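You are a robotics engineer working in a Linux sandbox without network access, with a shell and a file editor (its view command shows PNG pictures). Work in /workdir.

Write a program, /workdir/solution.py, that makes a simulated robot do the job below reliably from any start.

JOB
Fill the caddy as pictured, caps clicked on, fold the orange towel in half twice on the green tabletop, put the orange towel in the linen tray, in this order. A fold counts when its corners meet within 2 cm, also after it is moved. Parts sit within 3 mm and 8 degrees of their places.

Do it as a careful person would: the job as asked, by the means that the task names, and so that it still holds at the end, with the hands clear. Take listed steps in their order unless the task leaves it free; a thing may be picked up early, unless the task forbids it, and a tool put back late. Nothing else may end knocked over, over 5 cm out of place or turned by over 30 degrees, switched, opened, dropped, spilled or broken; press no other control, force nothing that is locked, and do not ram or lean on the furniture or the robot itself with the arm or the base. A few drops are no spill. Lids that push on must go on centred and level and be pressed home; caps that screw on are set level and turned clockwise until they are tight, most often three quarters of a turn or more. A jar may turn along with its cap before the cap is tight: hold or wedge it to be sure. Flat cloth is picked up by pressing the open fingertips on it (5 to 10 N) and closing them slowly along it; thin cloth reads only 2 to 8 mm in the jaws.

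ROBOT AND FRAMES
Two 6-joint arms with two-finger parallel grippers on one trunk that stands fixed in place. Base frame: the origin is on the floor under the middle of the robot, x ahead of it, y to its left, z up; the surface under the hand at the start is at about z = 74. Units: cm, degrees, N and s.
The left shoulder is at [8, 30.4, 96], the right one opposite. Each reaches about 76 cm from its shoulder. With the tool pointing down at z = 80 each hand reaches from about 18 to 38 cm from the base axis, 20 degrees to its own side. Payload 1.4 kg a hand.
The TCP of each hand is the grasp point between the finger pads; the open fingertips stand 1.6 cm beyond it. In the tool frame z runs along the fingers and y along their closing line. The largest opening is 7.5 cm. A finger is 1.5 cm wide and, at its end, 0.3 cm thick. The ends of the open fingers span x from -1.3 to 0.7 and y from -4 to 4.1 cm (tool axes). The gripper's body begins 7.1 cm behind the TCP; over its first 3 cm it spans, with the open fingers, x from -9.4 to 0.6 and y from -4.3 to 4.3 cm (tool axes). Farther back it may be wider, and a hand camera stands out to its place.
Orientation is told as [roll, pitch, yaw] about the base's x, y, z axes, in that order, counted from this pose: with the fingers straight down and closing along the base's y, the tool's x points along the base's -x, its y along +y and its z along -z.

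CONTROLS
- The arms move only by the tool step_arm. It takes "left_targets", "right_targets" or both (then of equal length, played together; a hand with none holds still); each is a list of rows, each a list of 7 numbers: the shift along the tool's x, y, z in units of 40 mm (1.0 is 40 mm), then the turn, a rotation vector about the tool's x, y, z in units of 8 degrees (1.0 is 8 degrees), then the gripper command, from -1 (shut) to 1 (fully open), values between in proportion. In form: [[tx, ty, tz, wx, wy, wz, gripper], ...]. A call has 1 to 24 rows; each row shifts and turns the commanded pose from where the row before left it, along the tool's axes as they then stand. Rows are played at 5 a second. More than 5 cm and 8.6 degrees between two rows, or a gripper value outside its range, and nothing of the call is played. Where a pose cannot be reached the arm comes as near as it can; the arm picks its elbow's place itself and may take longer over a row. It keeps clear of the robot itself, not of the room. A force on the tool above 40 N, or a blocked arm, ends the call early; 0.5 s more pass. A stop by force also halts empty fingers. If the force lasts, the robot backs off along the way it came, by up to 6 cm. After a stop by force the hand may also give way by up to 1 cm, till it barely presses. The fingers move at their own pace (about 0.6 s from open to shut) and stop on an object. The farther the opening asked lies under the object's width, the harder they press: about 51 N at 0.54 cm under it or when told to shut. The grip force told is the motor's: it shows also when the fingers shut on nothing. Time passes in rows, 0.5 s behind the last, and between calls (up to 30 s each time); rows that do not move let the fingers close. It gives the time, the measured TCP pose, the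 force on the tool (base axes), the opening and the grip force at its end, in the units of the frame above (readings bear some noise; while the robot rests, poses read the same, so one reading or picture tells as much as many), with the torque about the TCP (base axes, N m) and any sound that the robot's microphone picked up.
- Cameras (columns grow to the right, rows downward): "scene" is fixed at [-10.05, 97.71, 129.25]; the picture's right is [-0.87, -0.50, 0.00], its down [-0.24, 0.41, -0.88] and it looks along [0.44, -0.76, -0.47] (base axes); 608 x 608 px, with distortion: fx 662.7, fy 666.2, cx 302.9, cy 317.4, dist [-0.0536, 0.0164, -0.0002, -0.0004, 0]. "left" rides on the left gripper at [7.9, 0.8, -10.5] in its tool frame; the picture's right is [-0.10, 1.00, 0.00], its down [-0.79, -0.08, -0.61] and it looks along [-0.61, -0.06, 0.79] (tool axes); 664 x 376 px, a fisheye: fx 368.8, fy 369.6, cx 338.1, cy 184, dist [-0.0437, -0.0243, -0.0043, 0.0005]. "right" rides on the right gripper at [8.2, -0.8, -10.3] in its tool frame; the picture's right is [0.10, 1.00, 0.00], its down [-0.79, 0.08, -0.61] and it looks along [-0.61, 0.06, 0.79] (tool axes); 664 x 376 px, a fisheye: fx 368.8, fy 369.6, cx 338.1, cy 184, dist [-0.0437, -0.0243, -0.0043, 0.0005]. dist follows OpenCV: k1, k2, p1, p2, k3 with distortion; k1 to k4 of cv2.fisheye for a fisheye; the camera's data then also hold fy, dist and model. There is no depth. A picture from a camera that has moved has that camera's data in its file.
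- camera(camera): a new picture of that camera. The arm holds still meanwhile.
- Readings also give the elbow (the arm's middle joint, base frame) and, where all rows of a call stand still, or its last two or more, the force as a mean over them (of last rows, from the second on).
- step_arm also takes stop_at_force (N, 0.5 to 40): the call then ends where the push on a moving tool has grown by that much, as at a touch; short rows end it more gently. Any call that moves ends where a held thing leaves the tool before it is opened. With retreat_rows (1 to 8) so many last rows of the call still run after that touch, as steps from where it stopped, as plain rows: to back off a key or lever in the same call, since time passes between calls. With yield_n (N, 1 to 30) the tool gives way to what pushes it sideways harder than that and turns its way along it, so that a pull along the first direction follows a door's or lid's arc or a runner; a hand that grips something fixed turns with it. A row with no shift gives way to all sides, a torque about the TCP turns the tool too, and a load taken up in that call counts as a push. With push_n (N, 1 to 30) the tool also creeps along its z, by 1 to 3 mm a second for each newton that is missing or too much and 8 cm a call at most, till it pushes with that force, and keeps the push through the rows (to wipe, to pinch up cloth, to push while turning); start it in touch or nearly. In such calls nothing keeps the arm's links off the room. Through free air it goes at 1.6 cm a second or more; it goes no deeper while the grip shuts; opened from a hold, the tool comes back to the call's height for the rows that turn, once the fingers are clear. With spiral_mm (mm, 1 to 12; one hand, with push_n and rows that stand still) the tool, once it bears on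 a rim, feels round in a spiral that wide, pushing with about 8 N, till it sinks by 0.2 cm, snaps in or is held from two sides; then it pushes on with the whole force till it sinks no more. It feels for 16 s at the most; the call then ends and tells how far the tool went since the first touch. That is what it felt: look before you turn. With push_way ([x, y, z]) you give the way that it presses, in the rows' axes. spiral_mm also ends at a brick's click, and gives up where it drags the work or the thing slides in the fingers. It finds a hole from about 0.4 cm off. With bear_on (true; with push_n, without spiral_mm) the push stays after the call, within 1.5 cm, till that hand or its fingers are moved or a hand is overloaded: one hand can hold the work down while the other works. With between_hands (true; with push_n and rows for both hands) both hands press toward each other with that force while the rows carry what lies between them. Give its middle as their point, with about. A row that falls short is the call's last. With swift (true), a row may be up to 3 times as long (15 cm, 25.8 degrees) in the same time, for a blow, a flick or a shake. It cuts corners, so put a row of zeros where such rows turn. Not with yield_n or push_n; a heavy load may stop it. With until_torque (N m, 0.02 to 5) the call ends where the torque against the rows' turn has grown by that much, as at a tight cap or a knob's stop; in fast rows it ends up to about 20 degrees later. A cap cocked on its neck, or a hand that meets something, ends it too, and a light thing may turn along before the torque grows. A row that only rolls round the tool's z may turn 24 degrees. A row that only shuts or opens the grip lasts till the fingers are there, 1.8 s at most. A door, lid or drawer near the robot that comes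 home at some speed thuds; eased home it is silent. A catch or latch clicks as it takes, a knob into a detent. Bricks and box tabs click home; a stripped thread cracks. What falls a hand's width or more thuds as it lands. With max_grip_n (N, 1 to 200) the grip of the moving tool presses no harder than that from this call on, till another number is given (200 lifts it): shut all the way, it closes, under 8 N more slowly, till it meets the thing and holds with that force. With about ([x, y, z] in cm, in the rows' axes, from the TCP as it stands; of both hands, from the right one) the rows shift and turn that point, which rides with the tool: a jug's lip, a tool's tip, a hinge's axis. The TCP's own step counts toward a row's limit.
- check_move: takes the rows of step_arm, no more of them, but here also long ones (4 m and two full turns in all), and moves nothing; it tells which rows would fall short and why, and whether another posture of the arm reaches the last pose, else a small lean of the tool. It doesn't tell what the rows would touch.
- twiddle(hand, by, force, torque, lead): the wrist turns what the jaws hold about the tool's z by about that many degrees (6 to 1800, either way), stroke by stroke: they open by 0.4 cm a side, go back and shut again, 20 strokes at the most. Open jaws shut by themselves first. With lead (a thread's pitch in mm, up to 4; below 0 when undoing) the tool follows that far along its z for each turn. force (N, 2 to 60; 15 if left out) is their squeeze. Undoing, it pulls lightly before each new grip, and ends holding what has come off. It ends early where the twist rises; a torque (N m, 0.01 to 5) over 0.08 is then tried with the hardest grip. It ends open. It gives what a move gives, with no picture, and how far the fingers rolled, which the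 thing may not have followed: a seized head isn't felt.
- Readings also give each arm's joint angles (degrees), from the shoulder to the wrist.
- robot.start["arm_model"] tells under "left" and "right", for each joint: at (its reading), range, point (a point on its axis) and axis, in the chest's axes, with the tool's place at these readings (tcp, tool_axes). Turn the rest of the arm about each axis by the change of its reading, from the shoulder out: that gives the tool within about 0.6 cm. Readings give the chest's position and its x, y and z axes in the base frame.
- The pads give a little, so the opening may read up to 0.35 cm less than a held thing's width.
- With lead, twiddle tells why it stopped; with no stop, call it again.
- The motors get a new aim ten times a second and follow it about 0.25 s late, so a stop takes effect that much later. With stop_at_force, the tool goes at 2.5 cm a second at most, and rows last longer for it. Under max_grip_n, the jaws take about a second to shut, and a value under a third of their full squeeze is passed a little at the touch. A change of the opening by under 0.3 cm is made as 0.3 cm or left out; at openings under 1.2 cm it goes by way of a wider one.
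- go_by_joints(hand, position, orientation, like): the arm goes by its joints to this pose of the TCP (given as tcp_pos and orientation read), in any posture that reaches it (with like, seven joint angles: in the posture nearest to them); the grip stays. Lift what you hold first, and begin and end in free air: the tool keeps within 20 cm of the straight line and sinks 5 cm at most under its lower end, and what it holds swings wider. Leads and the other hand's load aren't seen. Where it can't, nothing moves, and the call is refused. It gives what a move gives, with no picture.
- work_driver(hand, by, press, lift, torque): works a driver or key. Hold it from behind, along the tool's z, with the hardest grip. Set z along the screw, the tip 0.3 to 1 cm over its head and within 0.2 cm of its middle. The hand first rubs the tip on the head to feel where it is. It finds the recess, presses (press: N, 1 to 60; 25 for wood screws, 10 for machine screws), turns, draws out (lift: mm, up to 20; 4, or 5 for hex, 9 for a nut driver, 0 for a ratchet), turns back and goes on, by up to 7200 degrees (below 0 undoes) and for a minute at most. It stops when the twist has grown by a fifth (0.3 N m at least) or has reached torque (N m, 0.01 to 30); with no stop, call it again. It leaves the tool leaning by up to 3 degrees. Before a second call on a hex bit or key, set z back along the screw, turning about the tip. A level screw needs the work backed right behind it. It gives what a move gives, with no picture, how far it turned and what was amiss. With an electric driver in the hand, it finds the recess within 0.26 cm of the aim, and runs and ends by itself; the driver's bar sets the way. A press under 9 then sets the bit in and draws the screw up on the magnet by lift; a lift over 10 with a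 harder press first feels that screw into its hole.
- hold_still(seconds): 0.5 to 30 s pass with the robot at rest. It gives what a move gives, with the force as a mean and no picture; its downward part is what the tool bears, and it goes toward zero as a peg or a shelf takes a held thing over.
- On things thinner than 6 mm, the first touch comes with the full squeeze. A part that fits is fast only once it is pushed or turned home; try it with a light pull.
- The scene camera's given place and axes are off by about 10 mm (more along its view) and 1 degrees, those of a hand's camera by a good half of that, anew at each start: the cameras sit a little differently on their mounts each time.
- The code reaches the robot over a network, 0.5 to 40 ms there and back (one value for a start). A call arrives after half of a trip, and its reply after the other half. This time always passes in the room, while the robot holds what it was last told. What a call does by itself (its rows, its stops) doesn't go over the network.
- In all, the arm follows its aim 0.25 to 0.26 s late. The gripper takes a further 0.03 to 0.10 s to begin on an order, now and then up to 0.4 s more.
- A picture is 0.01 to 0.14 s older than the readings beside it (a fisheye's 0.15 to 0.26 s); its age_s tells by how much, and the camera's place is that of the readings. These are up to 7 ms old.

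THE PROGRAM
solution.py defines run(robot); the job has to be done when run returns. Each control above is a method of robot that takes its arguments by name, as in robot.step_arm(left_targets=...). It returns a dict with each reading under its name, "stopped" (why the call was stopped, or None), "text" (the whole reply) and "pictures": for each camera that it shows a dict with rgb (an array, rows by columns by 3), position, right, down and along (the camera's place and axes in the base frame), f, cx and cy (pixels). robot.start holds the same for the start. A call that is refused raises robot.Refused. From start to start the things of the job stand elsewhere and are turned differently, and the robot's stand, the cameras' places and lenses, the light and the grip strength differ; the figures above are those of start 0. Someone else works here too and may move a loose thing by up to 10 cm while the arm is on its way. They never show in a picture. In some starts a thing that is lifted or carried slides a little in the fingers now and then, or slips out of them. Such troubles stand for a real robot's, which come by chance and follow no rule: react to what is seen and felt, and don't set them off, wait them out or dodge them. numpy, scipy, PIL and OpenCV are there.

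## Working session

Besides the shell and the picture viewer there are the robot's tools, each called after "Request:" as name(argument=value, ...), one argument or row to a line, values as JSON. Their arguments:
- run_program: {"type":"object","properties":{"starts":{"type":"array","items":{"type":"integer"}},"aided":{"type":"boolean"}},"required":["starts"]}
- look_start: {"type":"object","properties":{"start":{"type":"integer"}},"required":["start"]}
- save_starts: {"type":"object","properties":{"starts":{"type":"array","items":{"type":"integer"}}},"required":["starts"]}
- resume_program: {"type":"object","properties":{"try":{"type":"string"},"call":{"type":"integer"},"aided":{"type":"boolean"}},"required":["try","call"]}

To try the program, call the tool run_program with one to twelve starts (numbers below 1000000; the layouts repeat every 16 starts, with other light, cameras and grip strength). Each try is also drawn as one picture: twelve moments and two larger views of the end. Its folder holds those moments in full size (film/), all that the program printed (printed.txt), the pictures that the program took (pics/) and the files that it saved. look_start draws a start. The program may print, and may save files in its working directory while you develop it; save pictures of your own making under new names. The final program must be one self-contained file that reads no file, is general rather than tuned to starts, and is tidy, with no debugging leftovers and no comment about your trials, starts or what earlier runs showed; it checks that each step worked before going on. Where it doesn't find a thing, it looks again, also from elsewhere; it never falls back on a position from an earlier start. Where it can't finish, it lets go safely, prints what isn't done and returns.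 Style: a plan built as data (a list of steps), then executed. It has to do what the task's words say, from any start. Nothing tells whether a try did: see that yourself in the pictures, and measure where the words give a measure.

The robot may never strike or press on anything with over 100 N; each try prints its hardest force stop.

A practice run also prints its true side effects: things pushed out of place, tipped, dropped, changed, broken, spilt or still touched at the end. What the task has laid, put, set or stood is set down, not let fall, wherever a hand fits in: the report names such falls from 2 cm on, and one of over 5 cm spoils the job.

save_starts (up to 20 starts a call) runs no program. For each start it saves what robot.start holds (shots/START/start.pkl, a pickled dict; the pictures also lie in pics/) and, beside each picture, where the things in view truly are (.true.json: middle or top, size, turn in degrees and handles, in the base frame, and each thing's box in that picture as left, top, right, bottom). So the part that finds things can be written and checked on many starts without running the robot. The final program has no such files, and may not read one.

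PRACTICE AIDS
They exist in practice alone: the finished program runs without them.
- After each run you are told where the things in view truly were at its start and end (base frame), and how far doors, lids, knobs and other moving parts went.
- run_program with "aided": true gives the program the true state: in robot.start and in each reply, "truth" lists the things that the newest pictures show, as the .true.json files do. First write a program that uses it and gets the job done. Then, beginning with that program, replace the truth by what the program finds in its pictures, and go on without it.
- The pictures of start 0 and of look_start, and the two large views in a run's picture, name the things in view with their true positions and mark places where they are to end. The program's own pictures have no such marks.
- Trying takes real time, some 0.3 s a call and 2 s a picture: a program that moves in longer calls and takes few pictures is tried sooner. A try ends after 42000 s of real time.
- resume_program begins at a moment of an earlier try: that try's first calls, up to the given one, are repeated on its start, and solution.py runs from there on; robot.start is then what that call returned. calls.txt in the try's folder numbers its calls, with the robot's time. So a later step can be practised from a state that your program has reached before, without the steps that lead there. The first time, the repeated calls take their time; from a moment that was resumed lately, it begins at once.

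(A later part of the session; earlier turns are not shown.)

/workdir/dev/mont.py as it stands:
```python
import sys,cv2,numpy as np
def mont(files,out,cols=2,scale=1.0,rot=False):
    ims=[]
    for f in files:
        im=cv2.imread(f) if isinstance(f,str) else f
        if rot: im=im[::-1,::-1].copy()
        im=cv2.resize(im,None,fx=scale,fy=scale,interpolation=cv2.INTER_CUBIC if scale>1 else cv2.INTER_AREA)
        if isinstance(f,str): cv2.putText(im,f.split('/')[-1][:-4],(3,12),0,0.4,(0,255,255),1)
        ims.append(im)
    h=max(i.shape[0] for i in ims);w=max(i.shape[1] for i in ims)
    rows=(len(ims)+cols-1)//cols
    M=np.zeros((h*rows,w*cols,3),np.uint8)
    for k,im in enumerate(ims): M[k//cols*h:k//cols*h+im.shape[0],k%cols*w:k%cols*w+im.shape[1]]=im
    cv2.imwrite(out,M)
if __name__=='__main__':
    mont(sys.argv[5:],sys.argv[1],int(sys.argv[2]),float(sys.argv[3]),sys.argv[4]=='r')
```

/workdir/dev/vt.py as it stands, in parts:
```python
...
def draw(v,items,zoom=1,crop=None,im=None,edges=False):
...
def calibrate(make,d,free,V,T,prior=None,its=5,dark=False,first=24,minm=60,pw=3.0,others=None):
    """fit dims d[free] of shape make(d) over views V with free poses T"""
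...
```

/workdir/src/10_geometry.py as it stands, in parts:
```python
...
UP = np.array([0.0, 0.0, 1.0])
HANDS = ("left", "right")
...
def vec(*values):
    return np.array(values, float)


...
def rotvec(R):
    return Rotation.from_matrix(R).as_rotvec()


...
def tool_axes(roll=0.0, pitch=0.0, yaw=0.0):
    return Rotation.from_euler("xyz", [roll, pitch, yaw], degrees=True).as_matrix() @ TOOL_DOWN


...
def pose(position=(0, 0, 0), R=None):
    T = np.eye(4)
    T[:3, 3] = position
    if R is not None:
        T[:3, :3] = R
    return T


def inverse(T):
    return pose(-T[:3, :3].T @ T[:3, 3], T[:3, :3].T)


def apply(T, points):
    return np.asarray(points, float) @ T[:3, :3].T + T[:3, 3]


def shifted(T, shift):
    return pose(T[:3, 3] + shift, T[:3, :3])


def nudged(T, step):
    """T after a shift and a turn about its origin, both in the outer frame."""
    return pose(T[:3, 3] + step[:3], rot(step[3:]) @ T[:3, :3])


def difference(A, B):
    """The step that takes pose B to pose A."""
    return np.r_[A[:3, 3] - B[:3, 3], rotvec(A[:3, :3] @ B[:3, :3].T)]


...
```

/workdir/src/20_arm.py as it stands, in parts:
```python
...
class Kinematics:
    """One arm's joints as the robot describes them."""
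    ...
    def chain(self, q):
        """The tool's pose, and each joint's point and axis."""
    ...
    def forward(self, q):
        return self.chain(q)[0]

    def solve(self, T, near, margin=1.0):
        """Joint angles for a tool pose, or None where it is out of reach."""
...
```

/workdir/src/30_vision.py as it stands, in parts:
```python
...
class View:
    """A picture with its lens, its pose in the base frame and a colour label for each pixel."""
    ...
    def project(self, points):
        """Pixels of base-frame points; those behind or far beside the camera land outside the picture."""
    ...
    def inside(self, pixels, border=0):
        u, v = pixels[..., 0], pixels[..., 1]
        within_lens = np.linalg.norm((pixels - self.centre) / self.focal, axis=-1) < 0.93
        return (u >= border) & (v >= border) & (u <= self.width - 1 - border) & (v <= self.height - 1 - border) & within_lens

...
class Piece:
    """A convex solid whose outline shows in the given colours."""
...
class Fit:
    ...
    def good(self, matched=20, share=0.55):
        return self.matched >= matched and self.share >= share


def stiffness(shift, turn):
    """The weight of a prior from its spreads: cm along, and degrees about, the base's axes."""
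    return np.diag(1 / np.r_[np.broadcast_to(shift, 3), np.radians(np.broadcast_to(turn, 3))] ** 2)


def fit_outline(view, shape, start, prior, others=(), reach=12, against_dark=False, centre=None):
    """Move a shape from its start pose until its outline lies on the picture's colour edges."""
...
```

```bash
cd /workdir && cat > dev/a18.py <<'EOF'
exec(open('dev/vt.py').read())
am,log=pickle.load(open('runs/008_start7/log.pkl','rb'))
C=pose((60,26.5,74))
for h,L in(('left',log[-54:-24]),('right',log[-24:])):
  K=Kinematics(am[h],vec(0,0,96));out=[];G=shifted(C,(0,0,-1));qp=None
  for i,l in enumerate(L):
    v=View(l['pictures'][h]);rd=l['read'];best=None
    for d in [(0,0,0),(0,2,0),(0,-2,0),(2,0,0),(-2,0,0)]:
        f=fit_outline(v,CADDY,shifted(G,d),stiffness(3,5),reach=40)
        f=fit_outline(v,CADDY,f.pose,stiffness(3,5),reach=6)
        if best is None or f.matched>best.matched: best=f
        if f.good(100,.8): break
    f=best
    q=np.array(rd[h+'_joint angles'])[K.JOINTS]
    Tr=pose(rd[h+'_tcp_pos'],tool_axes(*rd[h+'_orientation']))
    cam=C@inverse(f.pose)@v.pose
    e=difference(cam,v.pose)
    print(i,q,f.matched,round(f.share,2),e[:3],np.degrees(e[3:]),'caddy',f.pose[:3,3]-C[:3,3])
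    if f.good(60,.6): out.append(dict(q=q,Tr=Tr,vp=v.pose,fp=f.pose,info=f.information,C=C,qp=q if qp is None else qp))
    qp=q
  pickle.dump((am,out),open(f'v/k7{h}.pkl','wb'))
EOF
python3 dev/a18.py
```

```text
0 [-31.8  38.1  69.3  65.9  74.9 -53.7] 229 0.91 [-0.72 -0.65  0.03] [-0.59  1.07  2.1 ] caddy [ 0.05 -0.04  0.13]
1 [-26.4  16.6  97.6  61.5  72.2 -56.4] 262 0.91 [-1.23 -0.43  0.26] [-0.02  0.95  2.67] caddy [ 0.53 -1.06  0.26]
2 [25.8 15.8 92.5 71.6 89.6 31.6] 202 0.92 [-0.48 -1.78 -0.09] [2.91 0.12 2.8 ] caddy [ 1.13 -1.61 -0.44]
3 [  7.3  -8.6 121.7  62.7  90.5 -18.5] 158 0.77 [-0.97 -1.1   0.26] [1.38 0.22 2.57] caddy [ 0.78 -1.49  0.07]
4 [-30.5   9.1  99.9  69.4  82.8 -42.1] 199 0.95 [-1.16 -0.4  -0.17] [-0.72  0.    2.21] caddy [ 0.3  -0.71 -0.11]
5 [-14.7  -3.8 111.3  57.9  82.8  -5.4] 281 0.89 [-0.78 -1.08  0.16] [0.15 0.87 2.61] caddy [ 0.83 -0.74  0.45]
6 [23.9 43.  55.5 64.8 97.3 37.2] 291 0.88 [-0.45 -0.79 -0.28] [1.25 0.51 2.37] caddy [ 1.43 -0.67  0.08]
7 [-10.2 -13.8 127.4  49.4  89.6 -10.3] 216 0.88 [-1.24 -0.21 -0.72] [-0.3  -0.52  1.57] caddy [ 0.76 -0.82  0.29]
8 [ -7.8  55.7  25.   82.1  73.  -46.6] 229 0.93 [-1.1  -0.21  0.  ] [0.04 1.5  2.62] caddy [ 1.09 -0.36  0.33]
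9 [-23.   37.8  58.7  78.8  72.4 -69.7] 274 0.86 [-0.77 -0.21 -0.13] [-0.51  1.14  2.04] caddy [ 0.34 -0.26  0.28]
10 [ 37.    3.6 113.3  52.7  96.9  46.6] 160 0.82 [-0.58 -1.43 -1.09] [ 2.7  -0.7   2.91] caddy [ 1.04 -1.92 -0.15]
11 [ 1.1 25.4 91.3 38.  84.  -3.4] 319 0.96 [-0.85 -0.86 -0.03] [0.24 1.01 2.32] caddy [ 1.1  -0.13  0.43]
12 [-22.2  18.8  96.7  44.6  74.  -38.7] 273 0.93 [-0.97 -0.87  0.08] [-0.48  1.11  2.42] caddy [ 0.54 -0.09  0.28]
13 [ 11.8   8.3 110.2  59.6  88.5  35.3] 221 0.88 [-0.29 -0.85  0.35] [1.29 0.82 2.2 ] caddy [ 0.96 -1.17  0.01]
14 [-44.3  16.3  89.1  71.1  71.9 -87.3] 261 0.85 [-1.63 -0.45 -0.  ] [-0.82  0.06  2.54] caddy [ 0.08 -0.71 -0.47]
15 [  7.9   6.8 116.   37.   98.7   3.7] 294 0.92 [-0.94 -0.81 -0.33] [0.51 0.   2.41] caddy [ 0.88 -0.77  0.35]
16 [ 6.  32.1 77.3 48.2 94.3 28.6] 259 0.92 [-0.23 -1.25  0.04] [0.68 1.24 2.4 ] caddy [1.   0.16 0.31]
17 [-20.7  17.  102.5  52.   77.2 -49.2] 257 0.89 [-1.09 -0.69 -0.02] [-0.15  0.61  2.41] caddy [ 0.45 -0.53  0.29]
18 [ 37.    8.9 102.2  65.1 101.4  50.1] 222 0.89 [-0.51 -1.56 -1.5 ] [ 2.87 -1.21  2.79] caddy [ 0.72 -1.82 -0.17]
19 [-44.7   8.4 102.8  63.3  80.5 -62.7] 177 0.97 [-1.47 -0.95 -0.14] [-0.87 -0.09  2.65] caddy [ 0.04 -0.57 -0.38]
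20 [ 35.5   3.  107.9  63.7  88.1  58.5] 241 0.86 [-0.35 -0.76 -0.16] [1.97 0.3  2.27] caddy [ 1.2  -2.   -0.21]
21 [  4.1 -17.9 136.3  35.9  91.3  10.8] 241 0.83 [-1.21 -0.06 -0.78] [-0.46 -0.33  1.42] caddy [ 1.04 -0.8   0.53]
22 [ 37.3   8.7 110.2  59.4  90.7  59.8] 203 0.87 [-0.39 -0.53 -0.18] [ 1.8  -0.11  2.08] caddy [ 1.01 -1.86 -0.47]
23 [ 25.1 -11.5 131.5  40.6 100.1  36.2] 253 0.89 [-0.95 -0.72 -1.48] [ 0.89 -1.25  2.14] caddy [ 0.75 -1.22  0.42]
24 [ 45.6  24.3  79.4  74.7 118.3  84.1] 269 0.86 [-0.32 -0.9  -0.95] [ 1.62 -1.01  2.21] caddy [ 0.91 -1.2  -0.44]
25 [-19.3  14.7 104.5  47.7  65.4 -45.3] 298 0.93 [-1.04 -0.61 -0.07] [-0.44  1.25  2.36] caddy [ 0.76 -0.43  0.57]
26 [ 20.  -12.2 126.6  42.1 107.4  39.5] 297 0.9 [-0.51 -1.42 -0.97] [ 1.05 -0.42  2.94] caddy [ 0.72 -1.03  0.55]
27 [ 26.7 -13.8 129.2  45.3 110.3  48.4] 291 0.94 [-0.45 -1.18 -1.13] [ 1.08 -0.73  2.75] caddy [ 0.61 -1.25  0.42]
28 [-2.6 42.6 62.8 70.8 94.7 -7.1] 239 0.93 [-0.43 -1.08  0.38] [1.14 0.86 2.06] caddy [ 0.56 -0.19  0.08]
29 [ -0.6   3.4 108.3  56.6  87.7  -7. ] 302 0.89 [-0.9  -0.82 -0.04] [0.83 0.44 2.63] caddy [ 0.85 -1.21  0.4 ]
0 [ 19.2  40.   57.6  80.4  77.8 -74. ] 113 0.97 [-0.92 -0.   -1.9 ] [-0.31  0.31 -0.83] caddy [0.3  0.32 2.25]
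1 [  5.8 -10.3 128.5  41.2  67.  -33.3] 265 0.89 [-0.18 -1.03  0.01] [ 0.27  3.82 -0.54] caddy [1.09 1.27 2.13]
2 [ 11.    0.6 109.1  42.8  80.9 -29.2] 67 0.87 [-1.95 -1.   -0.08] [-0.59  2.08 -1.68] caddy [1.21 2.17 1.78]
3 [40.2 36.1 55.3 82.7 93.1 -0.7] 225 0.84 [ 1.04 -1.1  -1.3 ] [-1.19  2.42 -0.64] caddy [-0.14  2.08  3.32]
4 [ 14.2  40.9  46.7  83.5  80.3 -78.1] 212 0.83 [ 0.42 -0.15 -2.91] [ 1.23  3.48 -0.57] caddy [ 0.9  -0.42  2.24]
5 [ 25.1   9.9  99.7  59.   82.1 -33.9] 276 0.95 [ 1.26 -0.73 -1.07] [-0.45  3.72 -0.35] caddy [0.18 1.11 3.32]
6 [ 46.5  27.4  81.8  50.9  83.5 -16.2] 198 0.92 [ 0.8  -0.5  -0.83] [-2.73  2.4  -0.6 ] caddy [-0.19  1.92  3.73]
7 [ 34.9   6.1 109.7  37.7  79.3 -20.5] 239 0.89 [ 0.87 -0.61 -0.9 ] [-1.51  3.33 -0.19] caddy [0.3  1.31 3.87]
8 [ 37.5  16.7  92.1  60.8  87.8 -21.3] 257 0.93 [ 1.08 -0.59 -1.33] [-1.36  2.71 -0.57] caddy [-0.26  1.52  3.81]
9 [ 35.6  21.7  84.   70.9  95.  -18.1] 233 1.0 [ 1.27 -0.87 -0.97] [-1.01  3.05 -0.23] caddy [0.13 1.51 3.34]
10 [ 36.    7.1 107.8  39.1  84.1 -19.9] 264 0.89 [ 0.77 -0.62 -0.82] [-1.72  3.13 -0.56] caddy [0.07 1.62 3.84]
11 [ 35.4  35.   67.3  61.2  76.4 -43.9] 215 0.95 [ 0.61 -0.21 -0.96] [-1.7   3.26 -0.45] caddy [0.49 1.1  3.2 ]
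12 [ 20.9  37.   55.9  73.9  83.5 -36.5] 250 0.9 [ 1.08 -0.39 -1.33] [-0.01  3.61 -0.16] caddy [0.65 0.44 2.41]
13 [ 23.4  12.   89.   53.1  77.8 -20.2] 217 0.84 [ 1.34 -0.76 -1.01] [-0.28  4.16 -0.28] caddy [0.52 1.03 3.12]
14 [ 16.8  -1.4 102.2  65.1  64.5 -49.3] 194 0.9 [ 0.67 -0.68 -0.15] [-0.38  4.38 -0.15] caddy [1.46 0.96 2.83]
15 [ 26.1  44.3  49.6  74.2  79.4 -52.9] 247 0.86 [ 0.28 -0.56 -1.27] [-0.66  3.19 -0.96] caddy [0.43 1.08 2.51]
16 [32.2 14.1 94.6 53.8 90.7 -7.6] 152 0.84 [ 1.14 -1.02 -0.49] [-1.12  3.63 -0.55] caddy [0.12 1.84 3.3 ]
17 [ 39.   41.7  50.8  64.6  78.6 -13.6] 262 0.85 [ 1.03 -0.44 -0.84] [-2.17  3.08 -0.7 ] caddy [-0.01  1.72  3.33]
18 [ 32.6   2.3 118.8  35.4  78.8 -20.5] 259 0.86 [ 1.3  -0.75 -1.59] [-1.02  2.75  0.31] caddy [-0.07  0.94  4.  ]
19 [53.5 36.4 69.8 54.2 94.2  4.7] 213 0.9 [ 1.12 -0.55 -0.58] [-3.39  2.25 -0.72] caddy [-0.58  2.33  3.56]
20 [ 28.9   5.2 110.2  60.6  90.6 -28.2] 124 0.99 [ 1.9  -2.74 -1.76] [0.5  3.29 1.06] caddy [0.65 1.89 3.19]
21 [ 34.7  16.1  86.6  59.5  70.  -35.2] 181 0.91 [ 1.04 -0.9  -0.78] [-1.36  3.63 -0.22] caddy [0.54 1.65 3.49]
22 [ 28.3  -3.4 121.3  39.1  75.  -34.8] 207 0.92 [ 1.06 -0.91 -1.3 ] [-0.9   2.98  0.46] caddy [0.49 1.   3.76]
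23 [ 24.9  22.3  78.2  68.3  80.1 -28.1] 271 0.89 [ 0.34 -0.69 -0.96] [-0.44  3.18 -0.56] caddy [0.82 1.16 2.73]
```

```bash
cd /workdir && cat > dev/a19.py <<'EOF'
exec(open('dev/vt.py').read())
from scipy.optimize import least_squares
def grav(K,q):
    now,p,a=K.chain(q)
    masses=[(1.2,(p[1]+p[2])/2,1),(1.0,(p[2]+p[3])/2,2),(.45,(p[3]+p[4])/2,3),(.4,p[5],4),(.7,apply(now,(-4,0,-9)),5)]
    return np.array([sum(m*9.8*(np.cross(c-p[j],-UP)@a[j])/100 for m,c,k in masses if k>=j) for j in range(6)])
for fn,h in(('k13','left'),('k7left','left'),('k7right','right')):
    am,D=pickle.load(open(f'v/{fn}.pkl','rb'));K=Kinematics(am[h],vec(0,0,96))
    if fn=='k13': D=D[:44]
    for d in D: d['q']=K.solve(d['Tr'],d['q'],0);d['g']=grav(K,d['q']);d['M']=inverse(d['Tr'])@d['vp'];d['s']=np.sign(d['q']-d['qp'])
    qm=np.mean([d['q'] for d in D],0)
    for name,sg in(('offs',dict(o=2)),('offs+grav',dict(o=2,g=.3)),('offs+scale',dict(o=2,s=.03)),('o+g+s',dict(o=2,g=.3,s=.03)),('o+g+s+back',dict(o=2,g=.3,s=.03,b=.3)),('o+g+s+b+q',dict(o=2,g=.3,s=.03,b=.3,q=3e-4))):
        keys=list(sg)
        def model(x,d):
            f=dict(o=1,g=d['g'],s=d['q']-qm,b=d['s'],q=(d['q']-qm)**2)
            dq=sum(x[6+6*i:12+6*i]*sg[k]*f[k] for i,k in enumerate(keys))
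            cam=K.forward(d['q']+dq)@nudged(d['M'],x[:6]*np.r_[[.35]*3,[np.radians(.4)]*3])
            return difference(cam@inverse(d['vp'])@d['fp'],d['C'])
        def res(x):
            return np.concatenate([x]+[model(x,d)/np.r_[.08,.08,.08,np.radians([.35,.35,.2])] for d in D])
        r=least_squares(res,np.zeros(6+6*len(keys)),loss='soft_l1',f_scale=2)
        E=np.array([model(r.x,d) for d in D]);E[:,3:]=np.degrees(E[:,3:])
        print(fn,name,'rms',1.48*np.median(np.abs(E),0),'mount',r.x[:3]*.35,r.x[3:6]*.4)
        for i,k in enumerate(keys): print('      ',k,(r.x[6+6*i:12+6*i]*sg[k]).round(3).tolist())
EOF
python3 dev/a19.py
```

```text
k13 offs rms [0.1  0.14 0.07 0.4  0.36 0.33] mount [ 0.64 -0.1  -1.08] [-0.5  -1.01  0.06]
       o [-0.141, -0.215, 1.304, -1.769, -0.009, -0.346]
k13 offs+grav rms [0.08 0.12 0.08 0.46 0.27 0.32] mount [ 0.52 -0.1  -0.9 ] [-0.49 -0.82  0.05]
       o [-0.136, -1.386, 2.735, -2.006, 0.002, -0.34]
       g [-0.0, 0.066, -0.187, 0.579, 0.112, 0.017]
k13 offs+scale rms [0.09 0.12 0.07 0.44 0.24 0.29] mount [ 0.56 -0.1  -1.14] [-0.48 -0.76  0.05]
       o [-0.132, -0.605, 1.843, -2.211, 0.015, -0.325]
       s [-0.005, 0.003, -0.004, -0.004, 0.0, 0.0]
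k13 o+g+s rms [0.07 0.13 0.09 0.47 0.22 0.28] mount [ 0.56 -0.08 -1.03] [-0.47 -0.78  0.05]
       o [-0.118, -0.143, 2.109, -2.29, 0.018, -0.326]
       g [-0.0, -0.081, -0.055, 0.643, 0.051, 0.022]
       s [-0.004, 0.02, 0.002, 0.007, -0.001, 0.001]
k13 o+g+s+back rms [0.08 0.06 0.08 0.44 0.21 0.21] mount [ 0.55 -0.06 -0.97] [-0.45 -0.8   0.04]
       o [-0.062, -0.255, 1.985, -2.175, 0.059, -0.272]
       g [-0.0, -0.071, -0.047, 0.7, 0.031, 0.022]
       s [0.002, 0.021, 0.003, 0.008, 0.001, 0.001]
       b [-0.154, -0.03, -0.006, -0.009, -0.056, -0.003]
k13 o+g+s+b+q rms [0.06 0.06 0.07 0.45 0.22 0.22] mount [ 0.56 -0.06 -0.95] [-0.45 -0.82  0.04]
       o [-0.069, 0.383, 1.299, -2.098, 0.06, -0.286]
       g [0.0, -0.152, 0.071, 0.667, 0.031, 0.022]
       s [0.002, 0.032, 0.003, 0.009, 0.0, 0.001]
       b [-0.153, -0.023, 0.001, -0.008, -0.057, 0.001]
       q [-0.0, -0.0, 0.0, -0.0, -0.0, 0.0]
k7left offs rms [0.1  0.15 0.1  0.42 0.62 0.31] mount [ 0.54 -0.41 -0.14] [-0.64 -0.91  0.03]
       o [-0.053, 0.411, 0.155, 0.765, 0.382, 2.219]
k7left offs+grav rms [0.1  0.14 0.12 0.43 0.57 0.31] mount [ 0.54 -0.4   0.02] [-0.61 -0.91  0.03]
       o [-0.059, 0.261, -0.84, 1.028, 0.381, 2.222]
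       g [-0.0, 0.002, 0.145, 0.201, 0.325, 0.007]
k7left offs+scale rms [0.09 0.13 0.1  0.44 0.64 0.33] mount [ 0.73 -0.38 -0.12] [-0.61 -0.92  0.02]
       o [-0.048, 0.739, -0.406, 0.978, 0.39, 2.235]
       s [-0.009, -0.007, -0.003, -0.004, -0.004, -0.004]
k7left o+g+s rms [0.09 0.12 0.1  0.43 0.65 0.32] mount [ 0.7  -0.38 -0.1 ] [-0.6  -0.89  0.02]
       o [-0.047, 0.96, -0.995, 0.876, 0.391, 2.24]
       g [0.0, -0.05, 0.131, 0.209, 0.049, 0.003]
       s [-0.009, 0.003, -0.0, 0.002, -0.004, -0.004]
k7left o+g+s+back rms [0.11 0.11 0.11 0.48 0.59 0.28] mount [ 0.77 -0.38 -0.16] [-0.62 -0.86  0.02]
       o [-0.113, 0.98, -1.369, 0.767, 0.338, 2.171]
       g [-0.0, -0.037, 0.184, 0.267, 0.013, 0.003]
       s [-0.006, 0.005, 0.002, 0.006, -0.003, -0.005]
       b [-0.161, -0.104, -0.01, 0.015, 0.033, 0.049]
k7left o+g+s+b+q rms [0.13 0.11 0.11 0.48 0.57 0.31] mount [ 0.77 -0.37 -0.17] [-0.61 -0.86  0.02]
       o [-0.052, 0.514, -0.861, 0.779, 0.339, 2.188]
       g [-0.0, 0.027, 0.086, 0.297, 0.005, 0.003]
       s [-0.007, -0.005, 0.001, 0.006, -0.004, -0.006]
       b [-0.148, -0.106, -0.011, 0.01, 0.025, 0.059]
       q [-0.0, 0.0, -0.0, -0.0, -0.0, -0.0]
k7right offs rms [0.29 0.21 0.25 0.44 0.53 0.29] mount [-0.6  -0.99  0.07] [-0.18 -0.52  0.15]
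       o [-0.94, 1.423, 1.286, 1.149, -0.609, -0.445]
k7right offs+grav rms [0.26 0.19 0.13 0.41 0.46 0.31] mount [-0.53 -0.87  0.31] [-0.22 -0.57  0.14]
       o [-1.082, 1.862, -0.528, 1.582, -0.527, -0.593]
       g [0.0, -0.026, 0.176, 0.477, -0.349, 0.003]
k7right offs+scale rms [0.25 0.18 0.14 0.54 0.36 0.32] mount [-0.15 -0.79  0.22] [-0.09 -0.72  0.14]
       o [-0.765, 2.647, -0.997, 2.423, -0.471, -0.324]
       s [-0.01, -0.003, 0.003, -0.007, 0.008, -0.0]
k7right o+g+s rms [0.25 0.19 0.14 0.53 0.4  0.34] mount [-0.2  -0.79  0.23] [-0.11 -0.65  0.14]
       o [-0.77, 1.164, -0.908, 2.215, -0.463, -0.315]
       g [-0.0, 0.169, -0.001, 0.39, 0.02, 0.001]
       s [-0.01, -0.018, 0.01, 0.006, 0.009, -0.001]
k7right o+g+s+back rms [0.13 0.11 0.15 0.51 0.44 0.28] mount [-0.19 -0.73  0.12] [-0.17 -0.57  0.13]
       o [-0.775, 1.026, -1.556, 1.907, -0.416, -0.306]
       g [0.0, 0.2, 0.12, 0.561, -0.004, 0.007]
       s [-0.007, -0.018, 0.016, 0.012, 0.009, -0.004]
       b [-0.133, -0.159, -0.185, 0.04, -0.003, 0.066]
k7right o+g+s+b+q rms [0.13 0.13 0.17 0.45 0.46 0.26] mount [-0.15 -0.74  0.16] [-0.17 -0.7   0.13]
       o [-0.766, 1.462, -1.614, 2.159, -0.385, -0.363]
       g [-0.0, 0.172, 0.067, 0.712, -0.005, 0.006]
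       s [-0.005, -0.009, 0.02, 0.014, 0.004, -0.001]
       b [-0.128, -0.197, -0.207, 0.033, 0.009, 0.042]
       q [-0.0, -0.0, 0.0, -0.0, 0.0, 0.0]
```

```bash
cd /workdir
cat > dev/a20.py <<'EOF'
exec(open('dev/vt.py').read())
am,log=pickle.load(open('runs/008_start7/log.pkl','rb'))
ims=[]
for k in (2,14,5,-3):
    l=log[k];h=l['cam'];v=View(l['pictures'][h]);print(l['read'][h+'_width'])
    im=(255*(v.rgb[::-1,::-1,::-1]/255).clip(0,1)**0.5).astype(np.uint8)
    ims.append(im[20:280,130:530])
mont(ims,'v/a.png',2,2.3)
EOF
python3 dev/a20.py
```

```text
7.5
3.8
0.0
7.5
```

View /workdir/v/a.png

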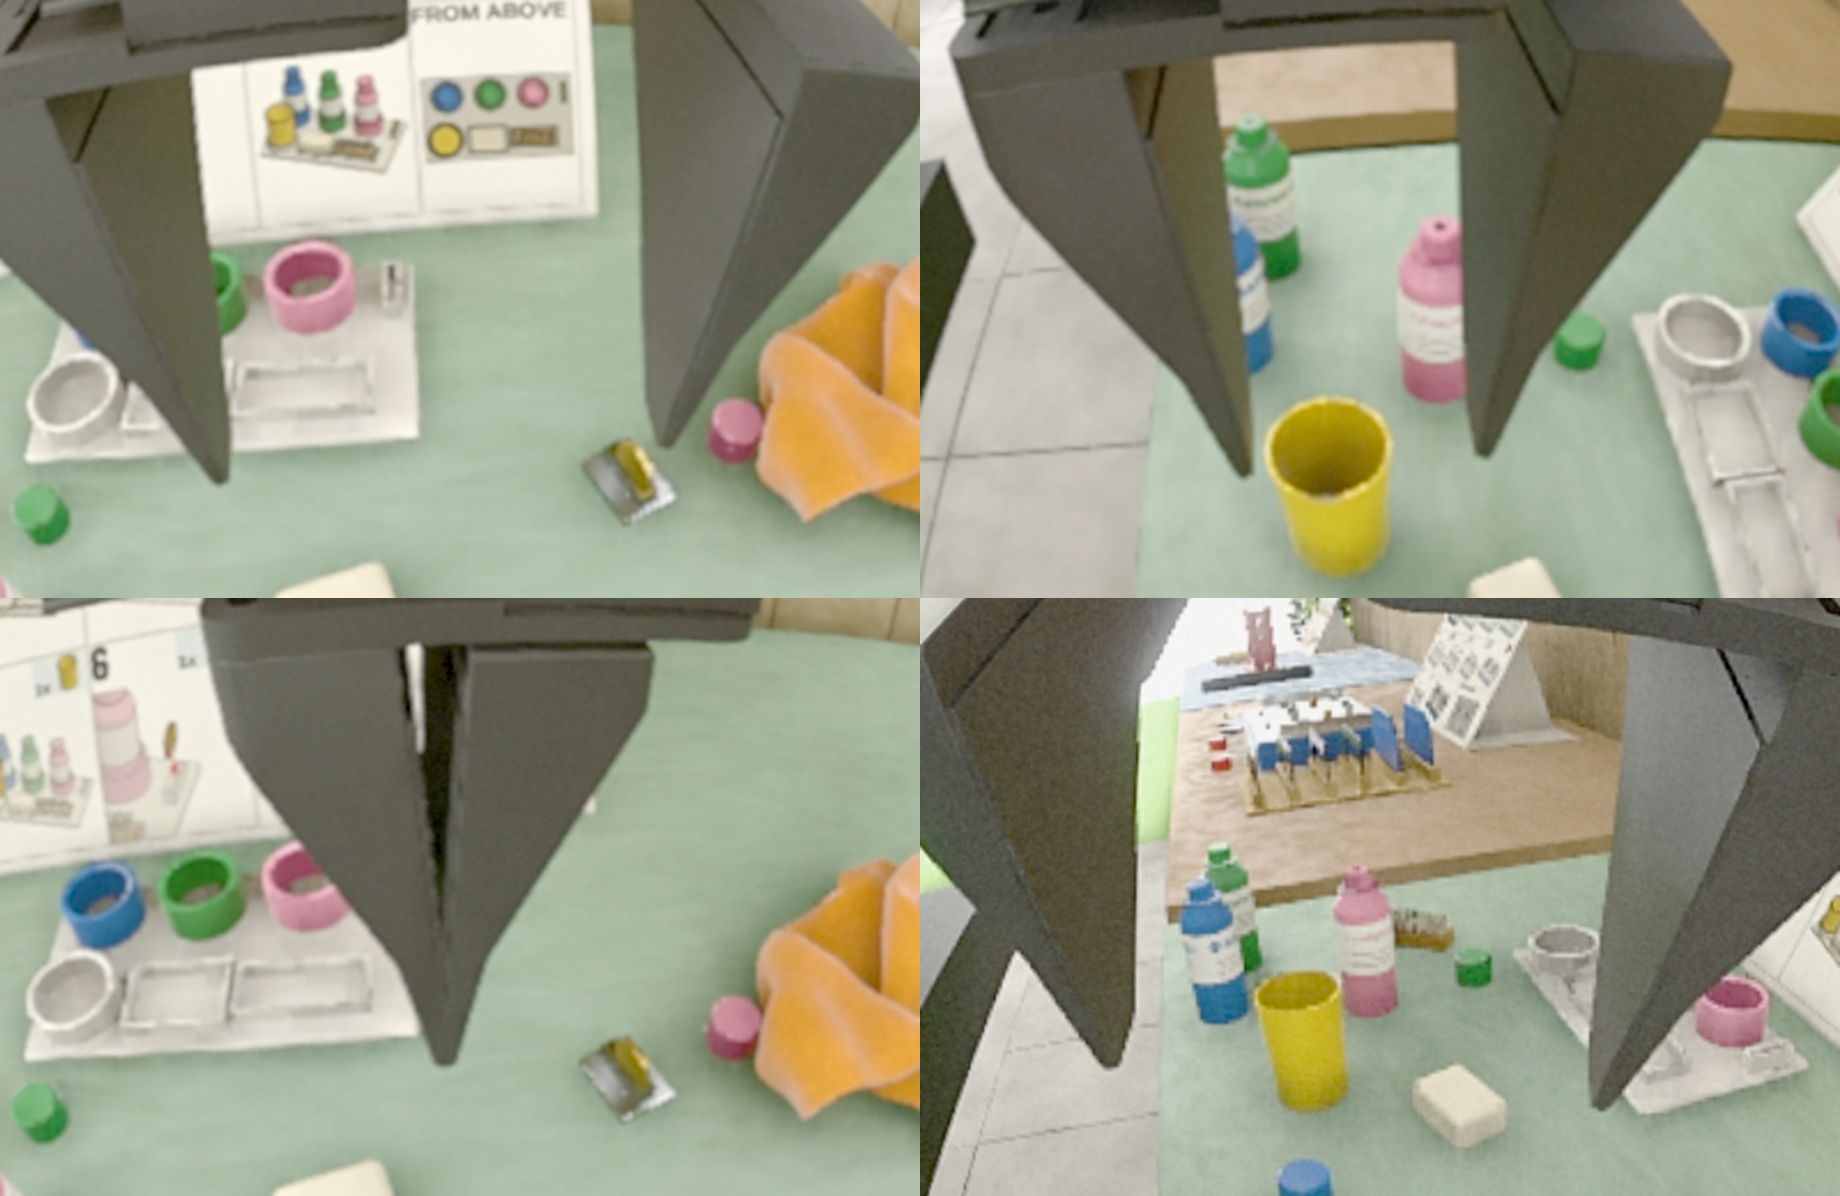

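```bash
cd /workdir && cat > dev/a21.py <<'EOF'
exec(open('dev/vt.py').read())
V=[];T=[];names=[]
for i in range(16):
    s=pickle.load(open(f'shots/{i}/start.pkl','rb'))
    for h in HANDS:
        v=View(s['pictures'][h]);Tr=pose(s[h+'_tcp_pos'],tool_axes(*s[h+'_orientation']))
        v.pose=inverse(Tr)@v.pose;V.append(v);T.append(np.eye(4));names.append((i,h))
        if i<4: print(h,v.pose[:3,3],v.pose[:3,2],v.pose[:3,0],s[h+'_width'])
def fingers(d,w=7.5):
    S=[]
    for s in(1,-1):
        lv=[(1.6+d['dz'],d['xf0'],d['xb0'],d['t0']),(d['zk'],d['xf'],d['xbk'],d['tk']),(-3.0,d['xf'],d['xb4'],d['t4'])]
        ring=lambda z,xf,xb,t:[(xf,s*w/2,z),(xf,s*(w/2+t),z),(xb,s*w/2,z),(xb,s*(w/2+.15),z)]
        S.append(Piece(ring(*lv[0])+ring(*lv[1]),[DARK,GREY],0.15));S.append(Piece(ring(*lv[1])+ring(*lv[2]),[DARK,GREY],0.15))
        S.append(Piece(ring(-2.9,d['xf']+.1,d['xb4']-.1,d['t4']+.1)+ring(-7,1,-9,3),[]))
    return S
d=dict(dz=0,xf0=.6,xb0=-.6,t0=.2,zk=-.8,xf=.6,xbk=-2.7,tk=.6,xb4=-4.9,t4=1.35)
d,fs=calibrate(fingers,d,list(d),V,T,its=10,first=40,minm=40,pw=10,prior=stiffness(.55,.6),dark=True)
for n,f in zip(names,fs): print(n,f.pose[:3,3],np.degrees(rotvec(f.pose[:3,:3])),f.matched,round(f.share,2))
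print(np.mean([f.pose[:3,3] for f in fs if f.good(40,.5)],0),np.std([f.pose[:3,3] for f in fs if f.good(40,.5)],0))
mont([draw(v,[(fingers(d),t)],2,(300,150),edges=True) for v,t in list(zip(V,T))[:12]],'v/a.png',3,1)
EOF
python3 dev/a21.py
```

```text
left [  7.79   0.87 -10.36] [-0.61 -0.06  0.79] [-0.1  1.   0. ] 7.51
right [  8.17  -0.76 -10.29] [-0.61  0.06  0.79] [0.1 1.  0. ] 7.51
left [  7.79   0.87 -10.36] [-0.61 -0.06  0.79] [-0.1  1.   0. ] 7.5
right [  7.95  -0.74 -10.48] [-0.61  0.06  0.79] [ 0.1  1.  -0. ] 7.5
left [  7.79   0.86 -10.36] [-0.61 -0.06  0.79] [-0.1  1.   0. ] 7.51
right [  7.92  -0.77 -10.48] [-0.61  0.06  0.79] [0.1 1.  0. ] 7.51
left [  7.87   0.88 -10.3 ] [-0.61 -0.06  0.79] [-0.1  1.  -0. ] 7.51
right [  7.95  -0.72 -10.47] [-0.61  0.06  0.79] [ 0.1  1.  -0. ] 7.51
{'dz': 0.069, 'xf0': 0.456, 'xb0': -0.725, 't0': 0.283, 'zk': -0.648, 'xf': 0.435, 'xbk': -2.51, 'tk': 0.687, 'xb4': -3.949, 't4': 1.609} rms 0.448 32
{'dz': 0.08, 'xf0': 0.472, 'xb0': -0.707, 't0': 0.284, 'zk': -0.623, 'xf': 0.45, 'xbk': -2.485, 'tk': 0.686, 'xb4': -3.934, 't4': 1.615} rms 0.453 32
(0, 'left') [-0.51  0.34  1.09] [0.06 0.13 0.22] 160 0.96
(0, 'right') [0.96 0.01 0.51] [ 0.7   0.31 -0.5 ] 160 0.97
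(1, 'left') [ 0.79  0.37 -0.01] [0.26 0.02 0.02] 162 0.98
(1, 'right') [ 0.26 -0.21 -0.01] [0.16 0.26 0.23] 163 0.99
(2, 'left') [ 0.59 -0.34  0.15] [-0.23  0.48 -0.21] 156 0.93
(2, 'right') [0.1  0.37 0.64] [ 0.35  0.42 -0.16] 156 0.94
(3, 'left') [ 1.3   0.22 -0.23] [-0.12  0.6   0.07] 157 0.95
(3, 'right') [-0.15  0.16  0.23] [0.73 0.3  0.12] 162 0.98
(4, 'left') [-0.4   0.46 -0.84] [-0.02  0.04 -0.26] 158 0.96
(4, 'right') [-0.19  0.17 -0.02] [-0.08  0.71  0.37] 159 0.96
(5, 'left') [ 0.73 -0.45 -1.1 ] [-0.47  0.66  0.28] 141 0.85
(5, 'right') [ 0.28  0.   -0.85] [ 0.5   0.09 -0.06] 164 0.99
(6, 'left') [-0.59 -0.12  0.26] [-0.22  0.47 -0.14] 160 0.96
(6, 'right') [-1.27  0.74  1.28] [ 0.56  0.69 -0.05] 158 0.95
(7, 'left') [-0.42  0.19  0.03] [0.42 0.13 0.06] 157 0.95
(7, 'right') [ 0.84  0.22 -0.99] [0.16 0.25 0.01] 159 0.96
(8, 'left') [ 0.57  0.31 -0.23] [ 0.17  0.06 -0.05] 151 0.92
(8, 'right') [ 0.14  0.14 -0.48] [0.22 0.43 0.25] 151 0.92
(9, 'left') [ 0.13 -0.53 -0.25] [ 0.39  0.28 -0.63] 155 0.93
(9, 'right') [-0.22 -0.59  0.1 ] [ 0.43  0.18 -0.15] 156 0.94
(10, 'left') [-0.14  0.13 -0.12] [-0.09 -0.07 -0.06] 126 0.76
(10, 'right') [-0.49  0.41 -0.83] [0.33 0.45 0.02] 161 0.97
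(11, 'left') [-0.6   0.45  0.29] [ 0.18 -0.01 -0.41] 158 0.96
(11, 'right') [-0.08 -0.14  0.04] [-0.    0.67  0.35] 162 0.98
(12, 'left') [ 0.74  0.18 -0.82] [ 0.48  0.48 -0.13] 160 0.97
(12, 'right') [-0.31  0.48 -0.88] [0.3  0.57 0.08] 162 0.98
(13, 'left') [-0.04 -0.1   0.55] [ 0.5   0.38 -0.49] 152 0.92
(13, 'right') [-0.04 -0.12  0.17] [ 0.12 -0.21 -0.  ] 159 0.96
(14, 'left') [-0.33 -0.24 -0.39] [-0.24  0.2  -0.11] 155 0.93
(14, 'right') [-0.14 -0.63 -0.2 ] [ 0.65 -0.   -0.36] 162 0.98
(15, 'left') [-0.55 -0.03 -0.06] [-0.58  0.54  0.13] 158 0.96
(15, 'right') [ 0.21 -1.03 -0.17] [0.24 0.11 0.41] 164 0.99
[ 0.04  0.03 -0.1 ] [0.55 0.38 0.56]
```

View /workdir/v/a.png

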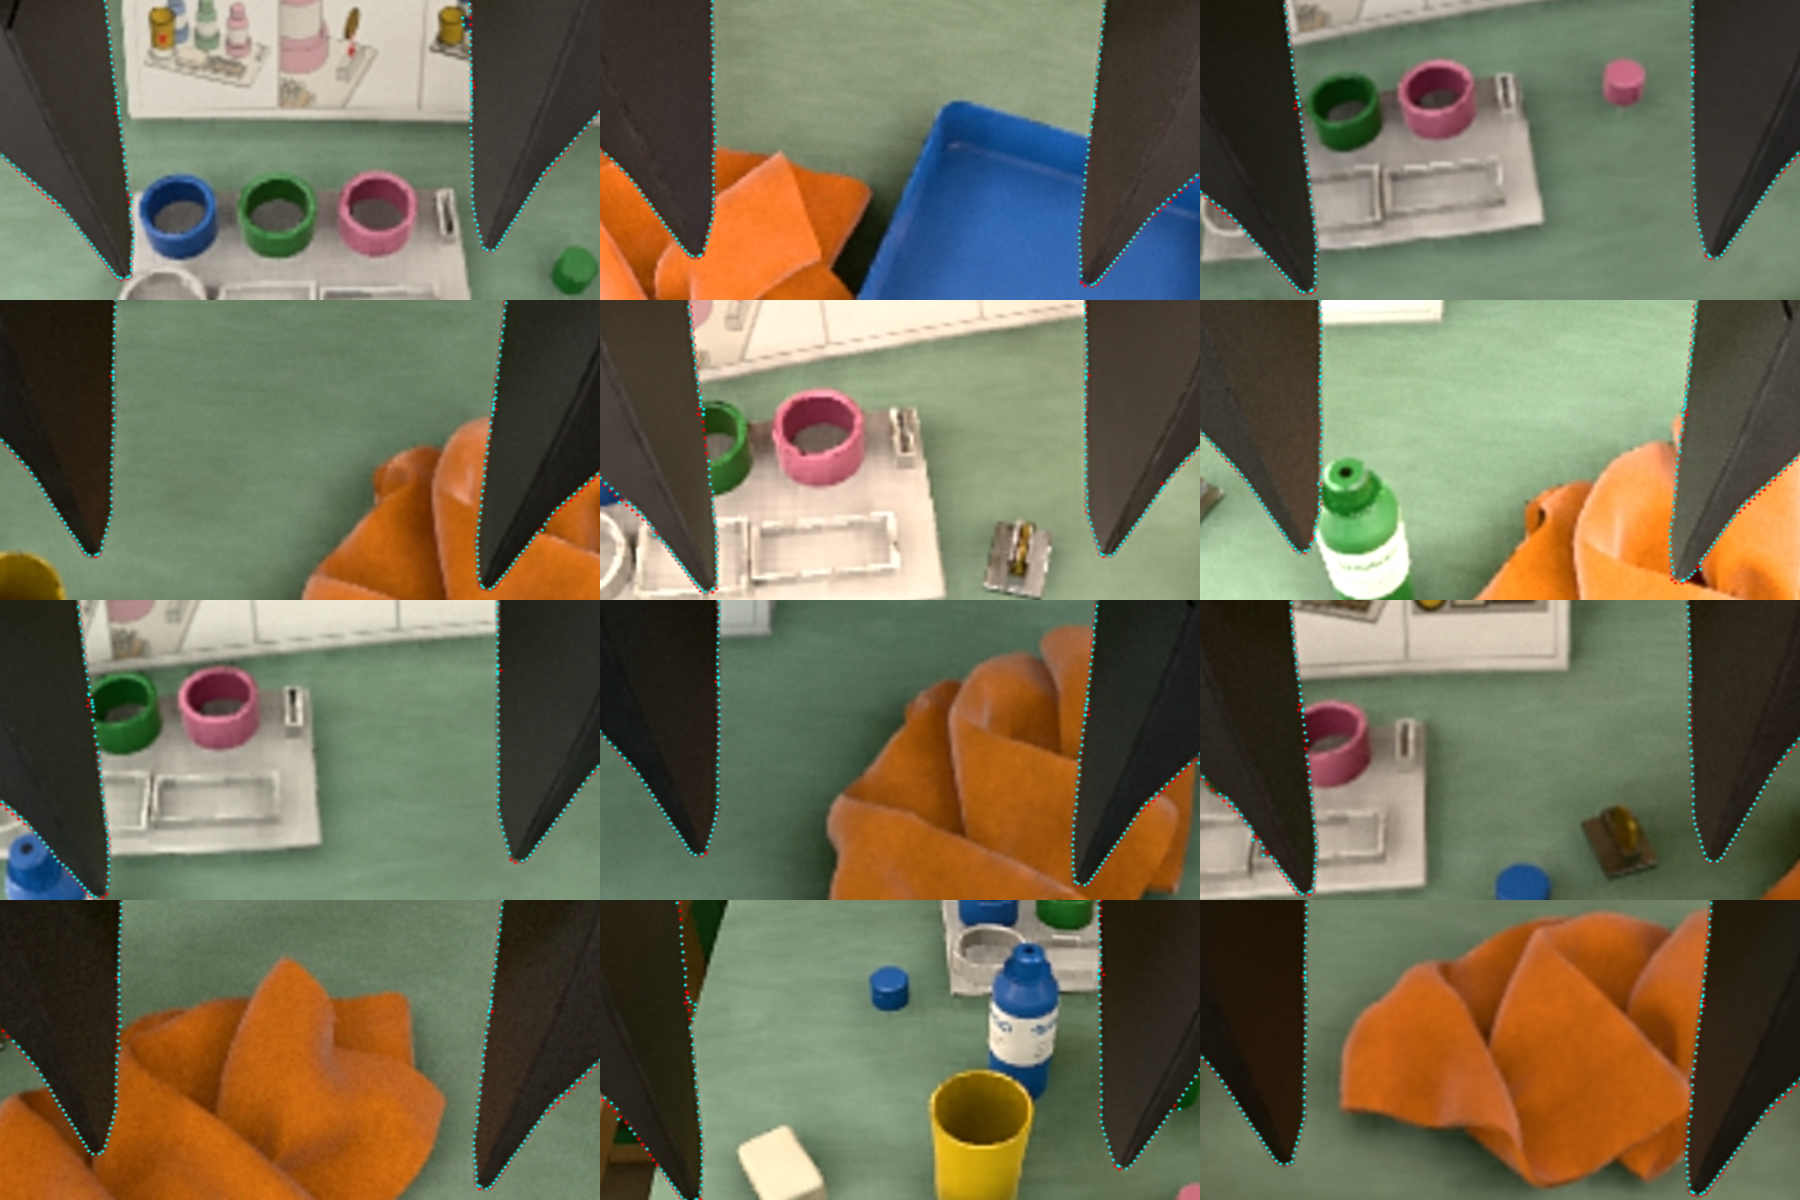

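```bash
cd /workdir
cat > dev/a22.py <<'EOF'
exec(open('dev/vt.py').read())
am,log=pickle.load(open('runs/008_start7/log.pkl','rb'))
for h in HANDS:
  M=[]
  for l in log:
    if l['cam']!=h: continue
    p=l['pictures'][h];rd=l['read']
    C=pose(p['position'],Rotation.from_matrix(np.array([p['right'],p['down'],p['along']]).T).as_matrix())
    Tr=pose(rd[h+'_tcp_pos'],tool_axes(*rd[h+'_orientation']))
    m=inverse(Tr)@C;M.append(np.r_[m[:3,3],np.degrees(rotvec(m[:3,:3])),p['age_s']])
  M=np.array(M);print(h,np.median(M,0));print((M-np.median(M,0))[::2])
print(p['position'],p['right'],[k for k in l], rd['left_tcp_pos'])
EOF
python3 dev/a22.py
```

```text
left [  7.79   0.87 -10.37 -28.43 -31.34  91.76   0.2 ]
[[ 0.02  0.   -0.01  0.02 -0.02 -0.03  0.01]
 [-0.01 -0.04 -0.04 -0.06  0.01 -0.04 -0.01]
 [-0.01 -0.01  0.   -0.01  0.06 -0.   -0.01]
 [ 0.01  0.01  0.01 -0.01  0.   -0.01 -0.01]
 [ 0.02 -0.01  0.01  0.   -0.03 -0.02  0.01]
 [ 0.01 -0.02 -0.01 -0.04  0.03 -0.04  0.01]
 [-0.01  0.02 -0.    0.07 -0.03  0.01 -0.  ]
 [ 0.03  0.02 -0.01  0.04 -0.06  0.01  0.  ]
 [ 0.01  0.02 -0.01  0.04  0.05  0.    0.  ]
 [ 0.01  0.03  0.01  0.03 -0.04 -0.01  0.01]
 [ 0.   -0.02 -0.02 -0.03  0.06  0.02 -0.01]
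 [ 0.   -0.   -0.01  0.01  0.03  0.01  0.  ]
 [ 0.01  0.   -0.   -0.04  0.02 -0.02  0.  ]
 [-0.02 -0.02 -0.03  0.02  0.   -0.01 -0.02]
 [-0.01 -0.   -0.02 -0.04  0.02  0.03 -0.01]
 [ 0.02  0.01 -0.01  0.03 -0.07  0.01 -0.02]
 [ 0.02  0.   -0.01 -0.06 -0.01 -0.02 -0.01]
 [-0.01 -0.02 -0.01 -0.04  0.03 -0.01 -0.01]
 [-0.01  0.02  0.02  0.03  0.03  0.   -0.01]
 [ 0.04 -0.    0.02 -0.03 -0.04 -0.02 -0.01]
 [ 0.01 -0.03  0.04 -0.06 -0.01 -0.02  0.01]
 [ 0.01 -0.01 -0.   -0.03 -0.01  0.03  0.01]
 [-0.01  0.02  0.   -0.04 -0.04  0.02  0.01]
 [-0.02 -0.03 -0.01 -0.04  0.03 -0.01  0.01]
 [-0.    0.    0.01  0.03  0.05  0.05  0.  ]
 [-0.01  0.    0.01 -0.08  0.06  0.01  0.  ]
 [ 0.03  0.02  0.   -0.   -0.06 -0.02  0.01]
 [ 0.03 -0.   -0.01 -0.03  0.04 -0.01  0.01]]
right [  7.93  -0.75 -10.47 -30.6  -27.69  81.1    0.17]
[[ 0.01 -0.    0.   -0.01 -0.   -0.   -0.01]
 [ 0.    0.    0.01 -0.01 -0.   -0.    0.  ]
 [ 0.    0.    0.01 -0.01  0.    0.    0.  ]
 [ 0.01 -0.    0.   -0.01 -0.   -0.   -0.01]
 [ 0.    0.    0.01 -0.01  0.    0.   -0.01]
 [ 0.02 -0.01 -0.01 -0.03  0.05  0.01  0.01]
 [-0.    0.02 -0.01 -0.06  0.02 -0.03  0.  ]
 [-0.01 -0.01  0.02 -0.06 -0.    0.    0.01]
 [-0.    0.02  0.02  0.03 -0.02 -0.05  0.  ]
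 [-0.03 -0.   -0.01  0.01  0.05 -0.04  0.  ]
 [-0.03  0.   -0.01  0.04  0.04  0.04  0.01]
 [ 0.01  0.01 -0.    0.   -0.04 -0.04  0.01]
 [-0.   -0.01 -0.03  0.01  0.01 -0.01  0.01]
 [ 0.03  0.03  0.01  0.07 -0.04  0.    0.  ]
 [ 0.04  0.02 -0.01  0.09  0.03  0.01 -0.01]
 [-0.01  0.02 -0.01  0.06 -0.02  0.   -0.01]
 [ 0.    0.02  0.02  0.05 -0.04  0.04 -0.01]]
[ 35.18 -22.32 105.53] [-0.86  0.5   0.03] ['stopped', 'text', 'taken', 'truth', 'pictures', 'read', 'cam'] [29.85, 44.65, 99.48]
```

```bash
cd /workdir && cat > dev/a23.py <<'EOF'
exec(open('dev/vt.py').read())
ims=[]
def box(im,v,lo,hi,c):
    P=np.array([(x,y,z) for x in(lo[0],hi[0]) for y in(lo[1],hi[1]) for z in(lo[2],hi[2])],float)
    for i in range(8):
        for j in range(i):
            if bin(i^j).count('1')==1:
                u=v.project(np.linspace(P[i],P[j],30));u=u[v.inside(u)]
                for x in u: cv2.circle(im,tuple(np.rint(x).astype(int)),1,c,-1)
for i in (0,2,5,7,9,12):
    s=pickle.load(open(f'shots/{i}/start.pkl','rb'));v=View(s['pictures']['scene'])
    im=np.ascontiguousarray((255*(v.rgb[...,::-1]/255)**.6).astype(np.uint8))
    box(im,v,(-12,-38,83),(13,38,87),(0,0,255));ims.append(im)
mont(ims,'v/a.png',3,1)
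EOF
python3 dev/a23.py
```

```text
(no output)
```

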